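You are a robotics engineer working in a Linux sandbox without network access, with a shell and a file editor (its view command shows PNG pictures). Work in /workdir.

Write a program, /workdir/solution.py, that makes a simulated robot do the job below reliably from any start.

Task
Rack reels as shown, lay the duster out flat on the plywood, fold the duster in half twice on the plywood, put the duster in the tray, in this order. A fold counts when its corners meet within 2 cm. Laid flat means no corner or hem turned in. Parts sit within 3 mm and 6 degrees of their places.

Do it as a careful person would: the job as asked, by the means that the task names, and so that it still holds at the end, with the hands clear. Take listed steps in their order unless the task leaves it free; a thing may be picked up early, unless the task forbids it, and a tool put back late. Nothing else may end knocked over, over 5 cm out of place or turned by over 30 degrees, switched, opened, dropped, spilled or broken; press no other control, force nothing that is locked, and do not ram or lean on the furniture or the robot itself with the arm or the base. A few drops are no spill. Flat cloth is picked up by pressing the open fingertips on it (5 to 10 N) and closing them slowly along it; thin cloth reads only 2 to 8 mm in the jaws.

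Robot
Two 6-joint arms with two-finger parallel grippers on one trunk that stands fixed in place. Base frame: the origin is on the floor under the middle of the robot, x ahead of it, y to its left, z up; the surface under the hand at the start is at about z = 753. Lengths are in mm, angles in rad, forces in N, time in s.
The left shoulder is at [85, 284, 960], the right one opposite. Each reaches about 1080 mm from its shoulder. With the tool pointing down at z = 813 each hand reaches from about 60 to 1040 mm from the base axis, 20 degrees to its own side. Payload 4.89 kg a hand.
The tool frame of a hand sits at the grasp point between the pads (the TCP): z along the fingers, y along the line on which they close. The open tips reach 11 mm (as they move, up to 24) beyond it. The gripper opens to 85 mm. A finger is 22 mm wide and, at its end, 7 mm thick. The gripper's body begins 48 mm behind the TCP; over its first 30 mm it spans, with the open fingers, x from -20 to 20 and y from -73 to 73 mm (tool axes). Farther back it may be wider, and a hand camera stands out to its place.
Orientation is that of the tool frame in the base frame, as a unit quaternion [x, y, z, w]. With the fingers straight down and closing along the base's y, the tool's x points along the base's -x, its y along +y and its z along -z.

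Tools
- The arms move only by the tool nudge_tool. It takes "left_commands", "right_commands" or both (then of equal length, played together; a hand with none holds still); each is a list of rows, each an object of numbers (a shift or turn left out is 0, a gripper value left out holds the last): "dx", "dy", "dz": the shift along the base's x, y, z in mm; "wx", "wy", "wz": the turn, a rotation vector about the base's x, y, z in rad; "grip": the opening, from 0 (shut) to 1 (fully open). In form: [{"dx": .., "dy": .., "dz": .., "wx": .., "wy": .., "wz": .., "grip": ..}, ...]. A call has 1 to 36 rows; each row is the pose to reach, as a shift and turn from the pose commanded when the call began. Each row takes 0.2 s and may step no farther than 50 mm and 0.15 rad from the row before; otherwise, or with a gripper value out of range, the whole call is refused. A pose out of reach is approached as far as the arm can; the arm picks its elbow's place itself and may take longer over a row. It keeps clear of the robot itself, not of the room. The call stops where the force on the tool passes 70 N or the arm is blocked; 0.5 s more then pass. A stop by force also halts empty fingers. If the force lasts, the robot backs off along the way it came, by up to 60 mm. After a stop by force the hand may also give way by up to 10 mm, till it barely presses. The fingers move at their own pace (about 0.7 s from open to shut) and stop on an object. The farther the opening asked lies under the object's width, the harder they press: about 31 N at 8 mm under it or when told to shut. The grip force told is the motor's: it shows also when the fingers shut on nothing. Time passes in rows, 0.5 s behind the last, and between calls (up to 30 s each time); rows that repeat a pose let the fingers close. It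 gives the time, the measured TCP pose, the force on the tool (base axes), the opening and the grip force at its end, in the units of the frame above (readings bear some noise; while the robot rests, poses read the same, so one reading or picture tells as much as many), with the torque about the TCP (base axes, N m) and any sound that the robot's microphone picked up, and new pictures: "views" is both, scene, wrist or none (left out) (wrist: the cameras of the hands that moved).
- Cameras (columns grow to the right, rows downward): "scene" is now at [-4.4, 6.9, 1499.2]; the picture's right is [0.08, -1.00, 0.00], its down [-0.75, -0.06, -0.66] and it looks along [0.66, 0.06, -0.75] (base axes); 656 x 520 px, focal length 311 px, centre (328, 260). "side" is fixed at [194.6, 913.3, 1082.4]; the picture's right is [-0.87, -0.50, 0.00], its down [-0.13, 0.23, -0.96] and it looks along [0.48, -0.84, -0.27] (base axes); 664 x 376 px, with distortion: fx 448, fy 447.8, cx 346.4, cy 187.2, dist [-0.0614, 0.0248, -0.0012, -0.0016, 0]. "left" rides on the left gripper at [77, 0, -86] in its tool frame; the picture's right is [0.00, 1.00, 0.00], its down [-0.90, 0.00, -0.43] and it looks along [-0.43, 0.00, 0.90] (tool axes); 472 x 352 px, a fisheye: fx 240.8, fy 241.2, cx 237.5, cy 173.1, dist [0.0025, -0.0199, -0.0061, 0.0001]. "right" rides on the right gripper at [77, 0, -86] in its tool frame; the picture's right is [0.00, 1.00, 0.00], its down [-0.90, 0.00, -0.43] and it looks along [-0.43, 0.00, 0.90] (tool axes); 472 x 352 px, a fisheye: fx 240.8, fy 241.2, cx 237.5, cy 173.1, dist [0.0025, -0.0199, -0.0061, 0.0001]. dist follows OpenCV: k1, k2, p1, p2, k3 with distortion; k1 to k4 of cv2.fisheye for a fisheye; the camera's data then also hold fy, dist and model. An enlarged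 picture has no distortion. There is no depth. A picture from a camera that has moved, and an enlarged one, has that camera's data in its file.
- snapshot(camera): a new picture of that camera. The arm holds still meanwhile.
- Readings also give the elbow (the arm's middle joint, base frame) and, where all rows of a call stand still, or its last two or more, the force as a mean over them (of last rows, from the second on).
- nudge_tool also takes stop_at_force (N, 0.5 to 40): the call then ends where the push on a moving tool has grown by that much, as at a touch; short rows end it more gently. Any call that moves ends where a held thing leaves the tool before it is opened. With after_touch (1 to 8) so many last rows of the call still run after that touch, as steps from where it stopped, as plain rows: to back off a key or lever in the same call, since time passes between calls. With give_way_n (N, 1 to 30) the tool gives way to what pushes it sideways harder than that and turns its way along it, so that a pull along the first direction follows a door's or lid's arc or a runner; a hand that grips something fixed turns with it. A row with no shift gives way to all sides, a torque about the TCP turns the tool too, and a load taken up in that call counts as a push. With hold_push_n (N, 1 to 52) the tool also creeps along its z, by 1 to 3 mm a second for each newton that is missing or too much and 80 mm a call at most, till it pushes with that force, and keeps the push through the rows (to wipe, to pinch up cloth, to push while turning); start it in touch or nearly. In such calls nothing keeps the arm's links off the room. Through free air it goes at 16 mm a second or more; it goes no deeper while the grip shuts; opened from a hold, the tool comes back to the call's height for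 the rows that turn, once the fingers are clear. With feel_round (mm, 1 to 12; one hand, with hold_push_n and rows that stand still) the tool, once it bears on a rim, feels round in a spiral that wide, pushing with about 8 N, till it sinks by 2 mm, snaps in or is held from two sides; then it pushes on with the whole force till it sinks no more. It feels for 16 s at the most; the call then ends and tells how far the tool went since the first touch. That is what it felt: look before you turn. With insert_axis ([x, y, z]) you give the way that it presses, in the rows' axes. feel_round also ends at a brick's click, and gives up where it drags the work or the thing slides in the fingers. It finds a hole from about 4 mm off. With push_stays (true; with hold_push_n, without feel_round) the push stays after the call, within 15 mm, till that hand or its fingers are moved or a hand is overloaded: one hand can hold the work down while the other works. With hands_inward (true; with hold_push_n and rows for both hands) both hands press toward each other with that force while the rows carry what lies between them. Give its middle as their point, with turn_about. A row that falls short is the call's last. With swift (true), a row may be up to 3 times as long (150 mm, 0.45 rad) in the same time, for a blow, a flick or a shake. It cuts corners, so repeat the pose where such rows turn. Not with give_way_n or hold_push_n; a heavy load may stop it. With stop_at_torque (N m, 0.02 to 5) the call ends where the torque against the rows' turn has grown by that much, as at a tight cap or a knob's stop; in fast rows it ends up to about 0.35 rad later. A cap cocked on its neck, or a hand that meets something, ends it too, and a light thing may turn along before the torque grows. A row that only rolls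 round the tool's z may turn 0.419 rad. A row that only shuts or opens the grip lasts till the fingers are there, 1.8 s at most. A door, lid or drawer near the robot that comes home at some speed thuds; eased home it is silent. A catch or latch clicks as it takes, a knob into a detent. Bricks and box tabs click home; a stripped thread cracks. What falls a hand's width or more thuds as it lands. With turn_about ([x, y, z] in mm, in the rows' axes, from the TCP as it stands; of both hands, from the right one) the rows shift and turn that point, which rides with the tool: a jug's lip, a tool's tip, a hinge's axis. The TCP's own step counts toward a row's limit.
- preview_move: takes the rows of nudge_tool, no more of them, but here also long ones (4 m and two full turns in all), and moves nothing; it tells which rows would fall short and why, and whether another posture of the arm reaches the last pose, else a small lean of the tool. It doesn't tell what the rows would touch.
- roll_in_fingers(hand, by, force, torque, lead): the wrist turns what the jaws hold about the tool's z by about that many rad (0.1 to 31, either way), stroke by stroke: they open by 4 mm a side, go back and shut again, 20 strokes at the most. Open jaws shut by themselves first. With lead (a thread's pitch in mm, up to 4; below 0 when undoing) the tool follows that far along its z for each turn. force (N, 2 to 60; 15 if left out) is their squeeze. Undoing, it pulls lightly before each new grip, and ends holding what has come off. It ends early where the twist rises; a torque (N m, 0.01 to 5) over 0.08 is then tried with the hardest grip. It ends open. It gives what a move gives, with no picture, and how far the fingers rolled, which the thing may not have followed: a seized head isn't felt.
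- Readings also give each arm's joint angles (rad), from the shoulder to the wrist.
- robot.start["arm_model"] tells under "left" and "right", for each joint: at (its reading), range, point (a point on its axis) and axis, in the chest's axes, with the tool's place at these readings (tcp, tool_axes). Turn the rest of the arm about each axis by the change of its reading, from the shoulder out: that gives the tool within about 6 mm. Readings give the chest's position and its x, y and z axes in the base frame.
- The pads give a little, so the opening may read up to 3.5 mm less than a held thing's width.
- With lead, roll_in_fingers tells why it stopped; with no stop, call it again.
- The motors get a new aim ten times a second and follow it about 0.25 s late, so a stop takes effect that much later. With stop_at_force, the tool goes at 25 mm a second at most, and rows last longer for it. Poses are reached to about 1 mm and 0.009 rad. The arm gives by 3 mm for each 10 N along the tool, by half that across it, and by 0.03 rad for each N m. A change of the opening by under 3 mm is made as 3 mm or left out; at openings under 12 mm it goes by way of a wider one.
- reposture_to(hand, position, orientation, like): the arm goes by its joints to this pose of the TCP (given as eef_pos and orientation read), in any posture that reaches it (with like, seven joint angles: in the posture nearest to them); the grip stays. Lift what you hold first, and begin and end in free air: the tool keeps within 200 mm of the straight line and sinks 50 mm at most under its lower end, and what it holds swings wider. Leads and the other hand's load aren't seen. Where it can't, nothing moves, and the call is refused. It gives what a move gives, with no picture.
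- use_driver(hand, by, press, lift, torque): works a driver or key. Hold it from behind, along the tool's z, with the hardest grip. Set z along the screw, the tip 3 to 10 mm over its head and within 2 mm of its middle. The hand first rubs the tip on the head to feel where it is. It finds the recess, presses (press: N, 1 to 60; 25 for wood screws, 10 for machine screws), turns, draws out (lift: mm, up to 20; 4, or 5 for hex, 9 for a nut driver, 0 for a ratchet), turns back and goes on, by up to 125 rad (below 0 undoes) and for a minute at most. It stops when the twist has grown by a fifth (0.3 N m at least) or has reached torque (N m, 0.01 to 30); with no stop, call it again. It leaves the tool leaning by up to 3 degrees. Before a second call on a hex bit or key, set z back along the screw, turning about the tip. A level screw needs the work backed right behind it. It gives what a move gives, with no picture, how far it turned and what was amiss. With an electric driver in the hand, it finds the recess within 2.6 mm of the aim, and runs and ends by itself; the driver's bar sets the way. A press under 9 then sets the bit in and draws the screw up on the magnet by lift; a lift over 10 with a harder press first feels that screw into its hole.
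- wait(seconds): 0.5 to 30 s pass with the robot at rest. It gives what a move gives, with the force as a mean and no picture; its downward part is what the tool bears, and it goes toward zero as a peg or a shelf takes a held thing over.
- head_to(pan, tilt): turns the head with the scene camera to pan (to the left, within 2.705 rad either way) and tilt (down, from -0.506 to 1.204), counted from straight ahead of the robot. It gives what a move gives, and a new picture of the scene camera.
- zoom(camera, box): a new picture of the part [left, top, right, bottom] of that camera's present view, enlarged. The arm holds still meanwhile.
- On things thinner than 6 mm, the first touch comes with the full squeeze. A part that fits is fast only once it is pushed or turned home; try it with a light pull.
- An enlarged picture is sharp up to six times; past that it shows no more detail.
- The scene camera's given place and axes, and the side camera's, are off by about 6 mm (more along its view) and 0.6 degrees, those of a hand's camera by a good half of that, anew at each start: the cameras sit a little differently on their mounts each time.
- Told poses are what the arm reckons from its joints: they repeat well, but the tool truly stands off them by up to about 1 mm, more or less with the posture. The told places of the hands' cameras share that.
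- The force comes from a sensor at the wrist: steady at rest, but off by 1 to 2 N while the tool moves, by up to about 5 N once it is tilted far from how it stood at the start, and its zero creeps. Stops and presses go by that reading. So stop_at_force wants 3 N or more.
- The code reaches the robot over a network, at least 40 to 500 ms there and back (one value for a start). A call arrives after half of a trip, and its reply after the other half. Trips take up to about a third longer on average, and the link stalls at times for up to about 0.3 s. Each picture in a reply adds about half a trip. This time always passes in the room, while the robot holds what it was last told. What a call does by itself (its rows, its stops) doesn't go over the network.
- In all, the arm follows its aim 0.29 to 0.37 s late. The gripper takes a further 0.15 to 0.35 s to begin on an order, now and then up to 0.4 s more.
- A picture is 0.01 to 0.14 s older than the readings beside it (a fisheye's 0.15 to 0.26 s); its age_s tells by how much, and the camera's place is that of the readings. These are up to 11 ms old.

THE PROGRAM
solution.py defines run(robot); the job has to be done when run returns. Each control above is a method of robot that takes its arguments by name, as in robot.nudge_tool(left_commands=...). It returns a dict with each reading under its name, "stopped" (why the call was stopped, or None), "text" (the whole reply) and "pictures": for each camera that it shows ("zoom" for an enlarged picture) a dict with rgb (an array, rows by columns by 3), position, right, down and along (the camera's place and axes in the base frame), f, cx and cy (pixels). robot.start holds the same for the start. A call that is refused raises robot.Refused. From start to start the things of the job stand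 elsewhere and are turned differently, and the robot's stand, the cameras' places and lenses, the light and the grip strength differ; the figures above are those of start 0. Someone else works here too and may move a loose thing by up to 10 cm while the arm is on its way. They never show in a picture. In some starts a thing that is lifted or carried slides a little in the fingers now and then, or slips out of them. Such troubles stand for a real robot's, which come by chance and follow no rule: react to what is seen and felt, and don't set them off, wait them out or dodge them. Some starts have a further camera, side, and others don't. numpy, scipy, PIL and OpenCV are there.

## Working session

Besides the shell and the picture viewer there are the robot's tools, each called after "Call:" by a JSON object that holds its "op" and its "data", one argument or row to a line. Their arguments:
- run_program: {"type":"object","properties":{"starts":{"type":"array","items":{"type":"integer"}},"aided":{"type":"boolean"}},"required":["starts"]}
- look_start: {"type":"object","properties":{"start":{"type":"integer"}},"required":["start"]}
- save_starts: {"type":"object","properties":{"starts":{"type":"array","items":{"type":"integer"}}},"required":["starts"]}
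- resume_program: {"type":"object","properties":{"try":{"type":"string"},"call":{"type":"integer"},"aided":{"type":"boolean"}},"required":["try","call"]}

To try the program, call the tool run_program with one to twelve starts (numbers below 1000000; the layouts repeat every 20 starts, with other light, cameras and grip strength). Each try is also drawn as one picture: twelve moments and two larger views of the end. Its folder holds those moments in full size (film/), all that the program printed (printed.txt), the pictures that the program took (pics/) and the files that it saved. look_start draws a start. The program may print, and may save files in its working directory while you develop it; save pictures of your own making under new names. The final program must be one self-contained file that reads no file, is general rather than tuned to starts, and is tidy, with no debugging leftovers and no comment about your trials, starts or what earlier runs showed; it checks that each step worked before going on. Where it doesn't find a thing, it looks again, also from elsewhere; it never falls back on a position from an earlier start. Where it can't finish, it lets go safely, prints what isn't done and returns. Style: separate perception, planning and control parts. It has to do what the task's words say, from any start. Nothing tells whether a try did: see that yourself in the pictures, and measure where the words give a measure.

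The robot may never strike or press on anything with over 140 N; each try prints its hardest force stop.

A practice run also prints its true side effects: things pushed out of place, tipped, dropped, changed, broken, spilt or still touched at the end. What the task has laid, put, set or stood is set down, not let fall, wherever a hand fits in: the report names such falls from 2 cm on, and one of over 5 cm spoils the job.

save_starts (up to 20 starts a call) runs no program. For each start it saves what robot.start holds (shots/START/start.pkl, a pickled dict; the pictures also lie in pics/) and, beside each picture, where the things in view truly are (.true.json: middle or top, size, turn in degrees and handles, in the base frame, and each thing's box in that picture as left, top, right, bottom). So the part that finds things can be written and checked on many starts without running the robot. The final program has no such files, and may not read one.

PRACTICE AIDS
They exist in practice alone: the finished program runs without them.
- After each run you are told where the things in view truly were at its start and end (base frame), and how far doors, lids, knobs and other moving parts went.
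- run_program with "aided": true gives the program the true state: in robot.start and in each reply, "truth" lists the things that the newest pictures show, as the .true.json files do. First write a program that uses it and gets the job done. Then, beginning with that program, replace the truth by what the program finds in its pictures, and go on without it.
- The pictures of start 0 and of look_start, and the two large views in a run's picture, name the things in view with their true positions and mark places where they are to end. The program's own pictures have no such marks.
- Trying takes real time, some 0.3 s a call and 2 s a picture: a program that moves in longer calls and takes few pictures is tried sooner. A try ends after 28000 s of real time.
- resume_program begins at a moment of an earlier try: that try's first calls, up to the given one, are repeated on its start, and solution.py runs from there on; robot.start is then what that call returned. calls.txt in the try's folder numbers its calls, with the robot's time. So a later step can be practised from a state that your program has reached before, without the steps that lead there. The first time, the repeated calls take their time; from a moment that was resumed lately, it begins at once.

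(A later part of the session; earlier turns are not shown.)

Call:
{"op": "run_program", "data": {
  "starts": [5000,5001,5003,5004,5006,5009,5012,5014,5015,5017,5018,5019],
  "aided": false
}}

```text
start 5000: the program ran to its end; ended at 360 s after 171 calls; force stops 0; side effects: none; picture: runs/052_start5000/film.png
truly, at the start (base frame, mm): reel rack middle [814.0, 392.0, 795.0], turned 85.0 degrees; large red reel middle [680.0, 369.0, 762.0], turned -77.0 degrees; large green reel middle [678.0, 286.0, 762.0], turned -169.0 degrees; large blue reel middle [671.0, 478.0, 762.0], turned -104.0 degrees; medium red reel middle [599.0, 299.0, 762.0], turned -101.0 degrees; medium green reel middle [498.0, 451.0, 762.0], turned -20.0 degrees; medium blue reel middle [556.0, 372.0, 762.0], turned 31.0 degrees; small red reel middle [507.0, 516.0, 762.0], turned 79.0 degrees; small green reel middle [595.0, 459.0, 762.0], turned 118.0 degrees; small blue reel middle [480.0, 329.0, 762.0], turned -114.0 degrees; duster middle [712.0, 77.0, 771.0], its own corners [[668.0, 107.0, 756.0], [689.0, 0.0, 756.0], [818.0, -20.0, 758.0], [689.0, 206.0, 757.0]], 36% lying open; plywood top [655.0, 40.0, 753.0], turned -90.0 degrees; tray top [578.0, -302.0, 754.0], turned -90.0 degrees; tray middle [578.0, -302.0, 765.0], turned -90.0 degrees; shard middle [808.0, -326.0, 757.0], turned 147.0 degrees
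truly, at the end (base frame, mm): reel rack middle [814.0, 392.0, 795.0], turned 85.0 degrees; large red reel middle [807.0, 316.0, 771.0], turned -95.0 degrees; large green reel middle [813.0, 392.0, 771.0], turned 175.0 degrees; large blue reel middle [820.0, 468.0, 771.0], turned -95.0 degrees; medium red reel middle [808.0, 316.0, 795.0], turned -95.0 degrees; medium green reel middle [814.0, 391.0, 795.0], turned -96.0 degrees; medium blue reel middle [821.0, 468.0, 795.0], turned -5.0 degrees; small red reel middle [808.0, 316.0, 819.0], turned 85.0 degrees; small green reel middle [814.0, 391.0, 819.0], turned 85.0 degrees; small blue reel middle [820.0, 468.0, 819.0], turned -95.0 degrees; duster middle [570.0, -306.0, 766.0], its own corners [[492.0, -372.0, 777.0], [490.0, -377.0, 758.0], [493.0, -383.0, 763.0], [494.0, -385.0, 771.0]], 27% lying open; plywood top [655.0, 40.0, 753.0], turned -90.0 degrees; tray top [578.0, -302.0, 754.0], turned -90.0 degrees; tray middle [578.0, -302.0, 765.0], turned -90.0 degrees; plug middle [716.0, -445.0, 768.0], turned 67.0 degrees; relay middle [736.0, -564.0, 767.0], turned 0.0 degrees
The reels are racked, and the duster lies folded in the tray.

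start 5001: the program ran to its end; ended at 359 s after 183 calls; force stops 0; side effects: none; picture: runs/052_start5001/film.png
truly, at the start (base frame, mm): reel rack middle [817.0, 403.0, 795.0], turned -89.0 degrees; large red reel middle [711.0, 413.0, 762.0], turned -96.0 degrees; large green reel middle [688.0, 304.0, 762.0], turned -95.0 degrees; large blue reel middle [711.0, 508.0, 762.0], turned 17.0 degrees; medium red reel middle [590.0, 290.0, 762.0], turned 56.0 degrees; medium green reel middle [637.0, 400.0, 762.0], turned -84.0 degrees; medium blue reel middle [518.0, 312.0, 762.0], turned -92.0 degrees; small red reel middle [567.0, 420.0, 762.0], turned -157.0 degrees; small green reel middle [568.0, 528.0, 762.0], turned 112.0 degrees; small blue reel middle [462.0, 388.0, 762.0], turned -178.0 degrees; duster middle [661.0, -16.0, 770.0], its own corners [[626.0, 27.0, 756.0], [612.0, -80.0, 756.0], [713.0, -141.0, 757.0], [686.0, 120.0, 757.0]], 37% lying open; plywood top [655.0, 40.0, 753.0], turned -90.0 degrees; tray top [566.0, -339.0, 754.0], turned -87.0 degrees; tray middle [566.0, -339.0, 765.0], turned -87.0 degrees
truly, at the end (base frame, mm): reel rack middle [817.0, 403.0, 795.0], turned -89.0 degrees; large red reel middle [815.0, 479.0, 771.0], turned -90.0 degrees; large green reel middle [816.0, 403.0, 771.0], turned -89.0 degrees; large blue reel middle [818.0, 328.0, 771.0], turned 1.0 degrees; medium red reel middle [815.0, 480.0, 795.0], turned 91.0 degrees; medium green reel middle [817.0, 404.0, 795.0], turned -89.0 degrees; medium blue reel middle [818.0, 328.0, 795.0], turned -89.0 degrees; small red reel middle [816.0, 480.0, 819.0], turned -179.0 degrees; small green reel middle [817.0, 404.0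, 819.0], turned 91.0 degrees; small blue reel middle [818.0, 328.0, 819.0], turned -180.0 degrees; duster middle [562.0, -338.0, 765.0], its own corners [[488.0, -408.0, 774.0], [491.0, -417.0, 757.0], [493.0, -423.0, 763.0], [489.0, -421.0, 769.0]], 27% lying open; plywood top [655.0, 40.0, 753.0], turned -90.0 degrees; tray top [566.0, -339.0, 754.0], turned -87.0 degrees; tray middle [566.0, -339.0, 765.0], turned -87.0 degrees; plug middle [716.0, -445.0, 768.0], turned 67.0 degrees; relay middle [736.0, -564.0, 767.0], turned 0.0 degrees
Setback: the jaws did not close on the small blue reel.
The reels are racked, and the duster lies folded in the tray.

start 5003: the program ran to its end; ended at 330 s after 171 calls; force stops 0; side effects: none; picture: runs/052_start5003/film.png
truly, at the start (base frame, mm): reel rack middle [793.0, 405.0, 795.0], turned -85.0 degrees; large red reel middle [680.0, 416.0, 762.0], turned -90.0 degrees; large green reel middle [680.0, 336.0, 762.0], turned -110.0 degrees; large blue reel middle [694.0, 507.0, 762.0], turned -13.0 degrees; medium red reel middle [494.0, 350.0, 762.0], turned -160.0 degrees; medium green reel middle [560.0, 564.0, 762.0], turned 139.0 degrees; medium blue reel middle [588.0, 357.0, 762.0], turned 129.0 degrees; small red reel middle [476.0, 526.0, 762.0], turned -122.0 degrees; small green reel middle [506.0, 456.0, 762.0], turned -148.0 degrees; small blue reel middle [569.0, 488.0, 762.0], turned -174.0 degrees; duster middle [689.0, 13.0, 770.0], its own corners [[655.0, 57.0, 756.0], [635.0, -48.0, 756.0], [732.0, -119.0, 757.0], [728.0, 149.0, 757.0]], 37% lying open; plywood top [655.0, 40.0, 753.0], turned -90.0 degrees; tray top [569.0, -343.0, 754.0], turned -88.0 degrees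; tray middle [569.0, -343.0, 765.0], turned -88.0 degrees
truly, at the end (base frame, mm): reel rack middle [793.0, 405.0, 795.0], turned -85.0 degrees; large red reel middle [786.0, 481.0, 771.0], turned -85.0 degrees; large green reel middle [794.0, 406.0, 771.0], turned -85.0 degrees; large blue reel middle [800.0, 330.0, 771.0], turned 6.0 degrees; medium red reel middle [787.0, 481.0, 795.0], turned -175.0 degrees; medium green reel middle [794.0, 406.0, 795.0], turned -175.0 degrees; medium blue reel middle [800.0, 330.0, 795.0], turned 95.0 degrees; small red reel middle [786.0, 481.0, 819.0], turned -85.0 degrees; small green reel middle [794.0, 405.0, 819.0], turned -175.0 degrees; small blue reel middle [800.0, 330.0, 819.0], turned -175.0 degrees; duster middle [565.0, -343.0, 765.0], its own corners [[494.0, -415.0, 778.0], [491.0, -417.0, 757.0], [497.0, -431.0, 763.0], [492.0, -428.0, 774.0]], 26% lying open; plywood top [655.0, 40.0, 753.0], turned -90.0 degrees; tray top [569.0, -343.0, 754.0], turned -88.0 degrees; tray middle [569.0, -343.0, 765.0], turned -88.0 degrees; plug middle [716.0, -445.0, 768.0], turned 67.0 degrees; relay middle [736.0, -564.0, 767.0], turned 0.0 degrees
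The reels are racked, and the duster lies folded in the tray.

start 5004: the program ran to its end; ended at 413 s after 185 calls; force stops 0; side effects: none; picture: runs/052_start5004/film.png
truly, at the start (base frame, mm): reel rack middle [755.0, 445.0, 795.0], turned -90.0 degrees; large red reel middle [606.0, 436.0, 762.0], turned 66.0 degrees; large green reel middle [855.0, 474.0, 762.0], turned -68.0 degrees; large blue reel middle [650.0, 568.0, 762.0], turned -104.0 degrees; medium red reel middle [604.0, 357.0, 762.0], turned -105.0 degrees; medium green reel middle [569.0, 532.0, 762.0], turned -92.0 degrees; medium blue reel middle [501.0, 456.0, 762.0], turned -111.0 degrees; small red reel middle [576.0, 594.0, 762.0], turned -161.0 degrees; small green reel middle [491.0, 350.0, 762.0], turned -130.0 degrees; small blue reel middle [513.0, 576.0, 762.0], turned 89.0 degrees; duster middle [703.0, 48.0, 771.0], its own corners [[658.0, 71.0, 756.0], [674.0, -30.0, 756.0], [806.0, -53.0, 756.0], [679.0, 180.0, 757.0]], 37% lying open; plywood top [655.0, 90.0, 753.0], turned -90.0 degrees; tray top [566.0, -268.0, 754.0], turned -90.0 degrees; tray middle [566.0, -268.0, 765.0], turned -90.0 degrees
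truly, at the end (base frame, mm): reel rack middle [755.0, 445.0, 795.0], turned -90.0 degrees; large red reel middle [756.0, 520.0, 771.0], turned -1.0 degrees; large green reel middle [756.0, 445.0, 771.0], turned -89.0 degrees; large blue reel middle [755.0, 369.0, 771.0], turned -90.0 degrees; medium red reel middle [756.0, 520.0, 795.0], turned -91.0 degrees; medium green reel middle [756.0, 445.0, 795.0], turned 0.0 degrees; medium blue reel middle [756.0, 369.0, 795.0], turned -90.0 degrees; small red reel middle [756.0, 521.0, 819.0], turned 180.0 degrees; small green reel middle [756.0, 445.0, 819.0], turned -90.0 degrees; small blue reel middle [756.0, 369.0, 819.0], turned 90.0 degrees; duster middle [564.0, -267.0, 765.0], its own corners [[488.0, -336.0, 775.0], [487.0, -339.0, 758.0], [491.0, -350.0, 763.0], [487.0, -348.0, 771.0]], 27% lying open; plywood top [655.0, 90.0, 753.0], turned -90.0 degrees; tray top [566.0, -268.0, 754.0], turned -90.0 degrees; tray middle [566.0, -268.0, 765.0], turned -90.0 degrees; plug middle [716.0, -395.0, 768.0], turned 67.0 degrees; relay middle [736.0, -514.0, 767.0], turned 0.0 degrees
Setback: a move was cut short: stopped in row 11 (left hand): the held thing left the tool; the commanded pose is now the measured one.
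The reels are racked, and the duster lies folded in the tray.

start 5006: the program ran to its end; ended at 432 s after 181 calls; force stops 0; side effects: none; picture: runs/052_start5006/film.png
truly, at the start (base frame, mm): reel rack middle [810.0, 194.0, 797.0], turned -98.0 degrees; large red reel middle [445.0, 281.0, 762.0], turned -31.0 degrees; large green reel middle [642.0, 168.0, 762.0], turned -92.0 degrees; large blue reel middle [598.0, 355.0, 762.0], turned 10.0 degrees; medium red reel middle [545.0, 127.0, 762.0], turned -144.0 degrees; medium green reel middle [692.0, 265.0, 762.0], turned 172.0 degrees; medium blue reel middle [545.0, 236.0, 762.0], turned -143.0 degrees; small red reel middle [490.0, 390.0, 762.0], turned 52.0 degrees; small green reel middle [724.0, 378.0, 762.0], turned -28.0 degrees; small blue reel middle [460.0, 171.0, 762.0], turned -57.0 degrees; duster middle [751.0, -142.0, 771.0], its own corners [[703.0, -99.0, 756.0], [703.0, -211.0, 756.0], [808.0, -257.0, 758.0], [763.0, -2.0, 762.0]], 36% lying open; plywood top [655.0, -110.0, 753.0], turned -90.0 degrees; tray top [578.0, -452.0, 754.0], turned -90.0 degrees
truly, at the end (base frame, mm): reel rack middle [810.0, 193.0, 797.0], turned -98.0 degrees; large red reel middle [821.0, 268.0, 771.0], turned -8.0 degrees; large green reel middle [811.0, 193.0, 773.0], turned -98.0 degrees; large blue reel middle [800.0, 118.0, 774.0], turned -8.0 degrees; medium red reel middle [822.0, 268.0, 795.0], turned 172.0 degrees; medium green reel middle [811.0, 193.0, 797.0], turned 172.0 degrees; medium blue reel middle [800.0, 118.0, 798.0], turned 172.0 degrees; small red reel middle [822.0, 269.0, 819.0], turned 82.0 degrees; small green reel middle [811.0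, 194.0, 821.0], turned -8.0 degrees; small blue reel middle [800.0, 119.0, 822.0], turned -98.0 degrees; duster middle [574.0, -455.0, 765.0], its own corners [[496.0, -520.0, 775.0], [497.0, -528.0, 757.0], [499.0, -532.0, 763.0], [499.0, -534.0, 773.0]], 26% lying open; plywood top [655.0, -110.0, 753.0], turned -90.0 degrees; tray top [578.0, -452.0, 754.0], turned -90.0 degrees; tray middle [578.0, -452.0, 765.0], turned -90.0 degrees; plug middle [716.0, -595.0, 768.0], turned 67.0 degrees; wire coil middle [778.0, -598.0, 800.0], turned -83.0 degrees
Setback: the jaws did not close on the large red reel.
The reels are racked, and the duster lies folded in the tray.

start 5009: the program ran to its end; ended at 337 s after 179 calls; force stops 0; side effects: none; picture: runs/052_start5009/film.png
truly, at the start (base frame, mm): reel rack middle [771.0, 270.0, 795.0], turned 99.0 degrees; large red reel middle [666.0, 289.0, 762.0], turned -89.0 degrees; large green reel middle [630.0, 215.0, 762.0], turned -85.0 degrees; large blue reel middle [665.0, 391.0, 762.0], turned -104.0 degrees; medium red reel middle [551.0, 210.0, 762.0], turned -167.0 degrees; medium green reel middle [576.0, 380.0, 762.0], turned -90.0 degrees; medium blue reel middle [474.0, 438.0, 762.0], turned -160.0 degrees; small red reel middle [543.0, 441.0, 762.0], turned 73.0 degrees; small green reel middle [598.0, 285.0, 762.0], turned -49.0 degrees; small blue reel middle [485.0, 229.0, 762.0], turned -67.0 degrees; duster middle [637.0, -82.0, 771.0], its own corners [[573.0, -51.0, 756.0], [613.0, -161.0, 756.0], [718.0, -189.0, 756.0], [599.0, 39.0, 756.0]], 34% lying open; plywood top [655.0, -60.0, 753.0], turned -90.0 degrees; tray top [578.0, -402.0, 754.0], turned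 -90.0 degrees; tray middle [578.0, -402.0, 765.0], turned -90.0 degrees; leaflet middle [994.0, 208.0, 883.0], turned -87.0 degrees
truly, at the end (base frame, mm): reel rack middle [771.0, 270.0, 795.0], turned 99.0 degrees; large red reel middle [783.0, 196.0, 771.0], turned -82.0 degrees; large green reel middle [772.0, 270.0, 771.0], turned -80.0 degrees; large blue reel middle [760.0, 346.0, 771.0], turned -81.0 degrees; medium red reel middle [784.0, 196.0, 795.0], turned -172.0 degrees; medium green reel middle [772.0, 270.0, 795.0], turned -81.0 degrees; medium blue reel middle [760.0, 346.0, 795.0], turned -171.0 degrees; small red reel middle [783.0, 196.0, 819.0], turned 98.0 degrees; small green reel middle [772.0, 270.0, 819.0], turned -81.0 degrees; small blue reel middle [760.0, 346.0, 819.0], turned -81.0 degrees; duster middle [574.0, -401.0, 766.0], its own corners [[498.0, -472.0, 776.0], [505.0, -478.0, 757.0], [506.0, -487.0, 764.0], [500.0, -484.0, 767.0]], 27% lying open; plywood top [655.0, -60.0, 753.0], turned -90.0 degrees; tray top [578.0, -402.0, 754.0], turned -90.0 degrees; tray middle [578.0, -402.0, 765.0], turned -90.0 degrees; plug middle [716.0, -545.0, 768.0], turned 67.0 degrees; wire coil middle [778.0, -548.0, 800.0], turned -83.0 degrees
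Setback: the fingers met something above the large red reel.
The reels are racked, and the duster lies folded in the tray.

start 5012: the program ran to its end; ended at 377 s after 195 calls; force stops 0; side effects: none; picture: runs/052_start5012/film.png
truly, at the start (base frame, mm): reel rack middle [643.0, 253.0, 795.0], turned -92.0 degrees; large red reel middle [551.0, 244.0, 762.0], turned -79.0 degrees; large green reel middle [559.0, 163.0, 762.0], turned -95.0 degrees; large blue reel middle [494.0, 352.0, 762.0], turned -114.0 degrees; medium red reel middle [492.0, 152.0, 762.0], turned -90.0 degrees; medium green reel middle [742.0, 199.0, 762.0], turned 57.0 degrees; medium blue reel middle [442.0, 248.0, 762.0], turned 4.0 degrees; small red reel middle [363.0, 376.0, 762.0], turned -143.0 degrees; small green reel middle [372.0, 192.0, 762.0], turned -158.0 degrees; small blue reel middle [379.0, 278.0, 762.0], turned 115.0 degrees; duster middle [617.0, -72.0, 771.0], its own corners [[564.0, -53.0, 756.0], [607.0, -153.0, 758.0], [725.0, -149.0, 758.0], [580.0, 63.0, 757.0]], 37% lying open; plywood top [555.0, -110.0, 753.0], turned -90.0 degrees; tray top [478.0, -452.0, 754.0], turned -90.0 degrees; leaflet middle [891.0, 137.0, 883.0], turned -90.0 degrees; tray middle [478.0, -452.0, 765.0], turned -90.0 degrees; shard middle [708.0, -476.0, 757.0], turned 147.0 degrees
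truly, at the end (base frame, mm): reel rack middle [643.0, 253.0, 795.0], turned -92.0 degrees; large red reel middle [646.0, 330.0, 771.0], turned -2.0 degrees; large green reel middle [643.0, 254.0, 771.0], turned -92.0 degrees; large blue reel middle [640.0, 177.0, 771.0], turned -92.0 degrees; medium red reel middle [646.0, 330.0, 795.0], turned -92.0 degrees; medium green reel middle [643.0, 253.0, 795.0], turned -3.0 degrees; medium blue reel middle [640.0, 177.0, 795.0], turned -2.0 degrees; small red reel middle [646.0, 329.0, 819.0], turned 178.0 degrees; small green reel middle [643.0, 253.0, 819.0], turned 178.0 degrees; small blue reel middle [641.0, 177.0, 819.0], turned 88.0 degrees; duster middle [470.0, -450.0, 766.0], its own corners [[398.0, -521.0, 778.0], [396.0, -525.0, 757.0], [401.0, -533.0, 763.0], [397.0, -533.0, 774.0]], 27% lying open; plywood top [555.0, -110.0, 753.0], turned -90.0 degrees; tray top [478.0, -452.0, 754.0], turned -90.0 degrees; tray middle [478.0, -452.0, 765.0], turned -90.0 degrees; plug middle [616.0, -595.0, 768.0], turned 67.0 degrees; wire coil middle [678.0, -598.0, 800.0], turned -83.0 degrees
Setback: the jaws did not close on the large red reel.
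The reels are racked, and the duster lies folded in the tray.

start 5014: the program ran to its end; ended at 371 s after 182 calls; force stops 0; side effects: none; picture: runs/052_start5014/film.png
truly, at the start (base frame, mm): reel rack middle [826.0, 459.0, 795.0], turned -100.0 degrees; large red reel middle [666.0, 438.0, 762.0], turned -87.0 degrees; large green reel middle [698.0, 357.0, 762.0], turned -75.0 degrees; large blue reel middle [718.0, 519.0, 762.0], turned -155.0 degrees; medium red reel middle [575.0, 397.0, 762.0], turned -139.0 degrees; medium green reel middle [495.0, 508.0, 762.0], turned 120.0 degrees; medium blue reel middle [572.0, 506.0, 762.0], turned -89.0 degrees; small red reel middle [588.0, 581.0, 762.0], turned 26.0 degrees; small green reel middle [681.0, 604.0, 762.0], turned 141.0 degrees; small blue reel middle [483.0, 384.0, 762.0], turned 151.0 degrees; duster middle [667.0, 120.0, 771.0], its own corners [[624.0, 152.0, 756.0], [636.0, 44.0, 756.0], [753.0, 13.0, 757.0], [655.0, 258.0, 757.0]], 36% lying open; plywood top [655.0, 90.0, 753.0], turned -90.0 degrees; tray top [567.0, -266.0, 754.0], turned -91.0 degrees; tray middle [567.0, -266.0, 765.0], turned -91.0 degrees
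truly, at the end (base frame, mm): reel rack middle [826.0, 459.0, 795.0], turned -100.0 degrees; large red reel middle [839.0, 534.0, 771.0], turned -99.0 degrees; large green reel middle [826.0, 459.0, 771.0], turned -100.0 degrees; large blue reel middle [813.0, 384.0, 771.0], turned 170.0 degrees; medium red reel middle [839.0, 534.0, 795.0], turned -96.0 degrees; medium green reel middle [826.0, 459.0, 795.0], turned 80.0 degrees; medium blue reel middle [814.0, 385.0, 795.0], turned -100.0 degrees; small red reel middle [839.0, 534.0, 819.0], turned -10.0 degrees; small green reel middle [827.0, 459.0, 819.0], turned 170.0 degrees; small blue reel middle [814.0, 385.0, 819.0], turned 170.0 degrees; duster middle [560.0, -261.0, 766.0], its own corners [[488.0, -338.0, 777.0], [483.0, -330.0, 758.0], [488.0, -341.0, 764.0], [490.0, -348.0, 773.0]], 27% lying open; plywood top [655.0, 90.0, 753.0], turned -90.0 degrees; tray top [567.0, -266.0, 754.0], turned -91.0 degrees; tray middle [567.0, -266.0, 765.0], turned -91.0 degrees; plug middle [716.0, -395.0, 768.0], turned 67.0 degrees; relay middle [736.0, -514.0, 767.0], turned 0.0 degrees
Setback: a move was cut short: stopped in row 5 (left hand): the held thing left the tool; the commanded pose is now the measured one.
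The reels are racked, and the duster lies folded in the tray.

start 5015: the program ran to its end; ended at 358 s after 172 calls; force stops 0; side effects: none; picture: runs/052_start5015/film.png
truly, at the start (base frame, mm): reel rack middle [863.0, 323.0, 795.0], turned 85.0 degrees; large red reel middle [685.0, 343.0, 762.0], turned -86.0 degrees; large green reel middle [757.0, 299.0, 762.0], turned -92.0 degrees; large blue reel middle [763.0, 394.0, 762.0], turned -98.0 degrees; medium red reel middle [589.0, 258.0, 762.0], turned -91.0 degrees; medium green reel middle [615.0, 425.0, 762.0], turned -97.0 degrees; medium blue reel middle [733.0, 484.0, 762.0], turned 30.0 degrees; small red reel middle [526.0, 468.0, 762.0], turned -5.0 degrees; small green reel middle [571.0, 358.0, 762.0], turned -5.0 degrees; small blue reel middle [517.0, 257.0, 762.0], turned -120.0 degrees; duster middle [696.0, 4.0, 773.0], its own corners [[638.0, 37.0, 756.0], [669.0, -71.0, 756.0], [788.0, -90.0, 756.0], [646.0, 118.0, 756.0]], 33% lying open; plywood top [705.0, -10.0, 753.0], turned -90.0 degrees; tray top [611.0, -356.0, 754.0], turned -89.0 degrees; tray middle [611.0, -356.0, 765.0], turned -89.0 degrees
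truly, at the end (base frame, mm): reel rack middle [863.0, 323.0, 795.0], turned 85.0 degrees; large red reel middle [857.0, 246.0, 771.0], turned -95.0 degrees; large green reel middle [863.0, 323.0, 771.0], turned -95.0 degrees; large blue reel middle [869.0, 399.0, 771.0], turned -95.0 degrees; medium red reel middle [857.0, 247.0, 795.0], turned -95.0 degrees; medium green reel middle [863.0, 323.0, 795.0], turned -95.0 degrees; medium blue reel middle [869.0, 399.0, 795.0], turned -5.0 degrees; small red reel middle [857.0, 247.0, 819.0], turned -5.0 degrees; small green reel middle [863.0, 323.0, 819.0], turned -5.0 degrees; small blue reel middle [869.0, 398.0, 819.0], turned -95.0 degrees; duster middle [604.0, -352.0, 766.0], its own corners [[536.0, -427.0, 775.0], [538.0, -427.0, 757.0], [534.0, -436.0, 763.0], [537.0, -440.0, 771.0]], 27% lying open; plywood top [705.0, -10.0, 753.0], turned -90.0 degrees; tray top [611.0, -356.0, 754.0], turned -89.0 degrees; tray middle [611.0, -356.0, 765.0], turned -89.0 degrees; plug middle [766.0, -495.0, 768.0], turned 67.0 degrees
The reels are racked, and the duster lies folded in the tray.

start 5017: the program ran to its end; ended at 415 s after 183 calls; force stops 0; side effects: none; picture: runs/052_start5017/film.png
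truly, at the start (base frame, mm): reel rack middle [837.0, 322.0, 795.0], turned 109.0 degrees; large red reel middle [720.0, 301.0, 762.0], turned -97.0 degrees; large green reel middle [508.0, 197.0, 762.0], turned -84.0 degrees; large blue reel middle [708.0, 380.0, 762.0], turned -90.0 degrees; medium red reel middle [610.0, 301.0, 762.0], turned -64.0 degrees; medium green reel middle [564.0, 420.0, 762.0], turned 102.0 degrees; medium blue reel middle [646.0, 226.0, 762.0], turned 2.0 degrees; small red reel middle [533.0, 307.0, 762.0], turned 29.0 degrees; small green reel middle [635.0, 410.0, 762.0], turned 102.0 degrees; small blue reel middle [584.0, 168.0, 762.0], turned -114.0 degrees; duster middle [682.0, -31.0, 770.0], its own corners [[636.0, 3.0, 756.0], [642.0, -105.0, 756.0], [764.0, -141.0, 758.0], [687.0, 111.0, 757.0]], 37% lying open; plywood top [705.0, -60.0, 753.0], turned -90.0 degrees; tray top [616.0, -411.0, 754.0], turned -92.0 degrees; tray middle [616.0, -411.0, 765.0], turned -92.0 degrees
truly, at the end (base frame, mm): reel rack middle [837.0, 322.0, 795.0], turned 109.0 degrees; large red reel middle [863.0, 251.0, 771.0], turned -70.0 degrees; large green reel middle [838.0, 322.0, 771.0], turned -70.0 degrees; large blue reel middle [812.0, 394.0, 771.0], turned -70.0 degrees; medium red reel middle [863.0, 251.0, 795.0], turned -71.0 degrees; medium green reel middle [838.0, 322.0, 795.0], turned 109.0 degrees; medium blue reel middle [812.0, 394.0, 795.0], turned 20.0 degrees; small red reel middle [863.0, 251.0, 819.0], turned 20.0 degrees; small green reel middle [838.0, 322.0, 819.0], turned 109.0 degrees; small blue reel middle [812.0, 394.0, 819.0], turned -71.0 degrees; duster middle [604.0, -407.0, 766.0], its own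 corners [[527.0, -478.0, 776.0], [527.0, -479.0, 758.0], [533.0, -487.0, 763.0], [529.0, -488.0, 774.0]], 26% lying open; plywood top [705.0, -60.0, 753.0], turned -90.0 degrees; tray top [616.0, -411.0, 754.0], turned -92.0 degrees; tray middle [616.0, -411.0, 765.0], turned -92.0 degrees
Setback: the fingers did not take up the cloth as planned.
The reels are racked, and the duster lies folded in the tray.

start 5018: the program ran to its end; ended at 125 s after 54 calls; force stops 0; side effects: none; picture: runs/052_start5018/film.png
truly, at the start (base frame, mm): reel rack middle [784.0, 310.0, 795.0], turned -97.0 degrees; large red reel middle [597.0, 285.0, 762.0], turned -98.0 degrees; large green reel middle [684.0, 222.0, 762.0], turned -94.0 degrees; large blue reel middle [682.0, 379.0, 762.0], turned 51.0 degrees; medium red reel middle [515.0, 208.0, 762.0], turned -160.0 degrees; medium green reel middle [573.0, 384.0, 762.0], turned -75.0 degrees; medium blue reel middle [499.0, 295.0, 762.0], turned -135.0 degrees; small red reel middle [461.0, 414.0, 762.0], turned -177.0 degrees; small green reel middle [431.0, 301.0, 762.0], turned -174.0 degrees; small blue reel middle [429.0, 217.0, 762.0], turned 140.0 degrees; duster middle [651.0, -37.0, 771.0], its own corners [[628.0, 6.0, 756.0], [593.0, -92.0, 756.0], [674.0, -173.0, 756.0], [709.0, 91.0, 757.0]], 37% lying open; plywood top [605.0, -60.0, 753.0], turned -90.0 degrees; tray top [528.0, -402.0, 754.0], turned -90.0 degrees; tray middle [528.0, -402.0, 765.0], turned -90.0 degrees; shard middle [758.0, -426.0, 757.0], turned 147.0 degrees; shard middle [733.0, -466.0, 754.0], turned 168.0 degrees
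truly, at the end (base frame, mm): reel rack middle [784.0, 310.0, 795.0], turned -97.0 degrees; large red reel middle [597.0, 285.0, 762.0], turned -98.0 degrees; large green reel middle [824.0, 318.0, 770.0], turned -48.0 degrees; large blue reel middle [776.0, 234.0, 771.0], turned 84.0 degrees; medium red reel middle [515.0, 208.0, 762.0], turned -160.0 degrees; medium green reel middle [573.0, 384.0, 762.0], turned -75.0 degrees; medium blue reel middle [499.0, 295.0, 762.0], turned -135.0 degrees; small red reel middle [461.0, 414.0, 762.0], turned -177.0 degrees; small green reel middle [431.0, 301.0, 762.0], turned -174.0 degrees; small blue reel middle [429.0, 217.0, 762.0], turned 140.0 degrees; duster middle [651.0, -37.0, 771.0], its own corners [[628.0, 6.0, 756.0], [593.0, -92.0, 756.0], [674.0, -173.0, 756.0], [709.0, 91.0, 757.0]], 37% lying open; plywood top [605.0, -60.0, 753.0], turned -90.0 degrees; tray top [528.0, -402.0, 754.0], turned -90.0 degrees; tray middle [528.0, -402.0, 765.0], turned -90.0 degrees; plug middle [666.0, -545.0, 768.0], turned 67.0 degrees; wire coil middle [728.0, -548.0, 800.0], turned -83.0 degrees
Setback: a move was cut short: stopped in row 9 (left hand): the held thing left the tool; the commanded pose is now the measured one.
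Not done: rack the reels, lay the duster out flat, fold it once, fold it again, put it in the tray (not found: large green reel).

start 5019: the program ran to its end; ended at 400 s after 195 calls; force stops 0; side effects: none; picture: runs/052_start5019/film.png
truly, at the start (base frame, mm): reel rack middle [755.0, 395.0, 795.0], turned -90.0 degrees; large red reel middle [841.0, 418.0, 762.0], turned -98.0 degrees; large green reel middle [611.0, 336.0, 762.0], turned -98.0 degrees; large blue reel middle [563.0, 465.0, 762.0], turned -85.0 degrees; medium red reel middle [481.0, 275.0, 762.0], turned 120.0 degrees; medium green reel middle [462.0, 403.0, 762.0], turned -61.0 degrees; medium blue reel middle [647.0, 455.0, 762.0], turned -38.0 degrees; small red reel middle [707.0, 546.0, 762.0], turned -112.0 degrees; small green reel middle [488.0, 339.0, 762.0], turned 97.0 degrees; small blue reel middle [458.0, 519.0, 762.0], turned -146.0 degrees; duster middle [719.0, 60.0, 773.0], its own corners [[660.0, 93.0, 756.0], [690.0, -15.0, 756.0], [820.0, -32.0, 758.0], [664.0, 177.0, 756.0]], 33% lying open; plywood top [655.0, 40.0, 753.0], turned -90.0 degrees; tray top [561.0, -308.0, 754.0], turned -89.0 degrees; tray middle [561.0, -308.0, 765.0], turned -89.0 degrees; shard middle [808.0, -326.0, 757.0], turned 147.0 degrees; shard middle [783.0, -366.0, 754.0], turned 168.0 degrees
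truly, at the end (base frame, mm): reel rack middle [755.0, 395.0, 795.0], turned -90.0 degrees; large red reel middle [755.0, 471.0, 771.0], turned 180.0 degrees; large green reel middle [755.0, 395.0, 771.0], turned -90.0 degrees; large blue reel middle [755.0, 319.0, 771.0], turned -90.0 degrees; medium red reel middle [755.0, 471.0, 795.0], turned 90.0 degrees; medium green reel middle [755.0, 395.0, 795.0], turned 0.0 degrees; medium blue reel middle [756.0, 319.0, 795.0], turned 0.0 degrees; small red reel middle [756.0, 471.0, 819.0], turned -91.0 degrees; small green reel middle [756.0, 394.0, 819.0], turned 90.0 degrees; small blue reel middle [756.0, 319.0, 819.0], turned 180.0 degrees; duster middle [769.0, -16.0, 774.0], its own corners [[685.0, -70.0, 758.0], [693.0, 118.0, 762.0], [684.0, 7.0, 764.0], [681.0, -12.0, 756.0]], 24% lying open; plywood top [655.0, 40.0, 753.0], turned -90.0 degrees; tray top [561.0, -313.0, 754.0], turned -89.0 degrees; tray middle [561.0, -313.0, 765.0], turned -89.0 degrees; plug middle [716.0, -445.0, 768.0], turned 67.0 degrees; relay middle [736.0, -564.0, 767.0], turned 0.0 degrees
Setback: the fingers did not take up the cloth as planned.
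Not done: lay the duster out flat, fold it once, fold it again, put it in the tray (the right hand did not reach its place).
```

```bash
cd /workdir; ls; ls src dev; wc -l src/*.py
```

```text
dev
pics
runs
shots
solution.py
src
start0
dev:
build.sh
carry_tpl.py
common.py
e1.py
e2.py
e3.py
e4.py
e5.py
e6.py
e7.py
e8.py
e9.py
final_v1.py
final_v2.py
final_v3.py
fold2.py
folds.pkl
go.sh
heapsum.sh
hooks.py
layers.py
lib0.py
m0.png
m12.png
m18.png
m6.png
mont.py
o.png
o2.png
src_036
src_038
src_044
stages.py
sum.py
t1.py
t10.py
t11.py
t12.py
t13.py
t14.py
t15.py
t16.py
t2.py
t3.py
t4.py
t5.py
t6.py
t7.py
t8.py
t9.py
t_reels.py
v.sh
x_c.py
x_carry.py
x_cloth.py
x_drop.py
x_fall.py
x_heap.py
x_obs.py
x_pack.py
x_reels.py
x_t.py
x_tray.py
x_v.py

src:
a_head.py
b_camera.py
c_reels.py
d_cloth.py
f_plan.py
g_clothplan.py
h_control.py
j_reeljob.py
k_clothjob.py
z_run.py
   82 src/a_head.py
  134 src/b_camera.py
  242 src/c_reels.py
  141 src/d_cloth.py
  123 src/f_plan.py
  187 src/g_clothplan.py
  127 src/h_control.py
  263 src/j_reeljob.py
  204 src/k_clothjob.py
   28 src/z_run.py
 1531 total
```

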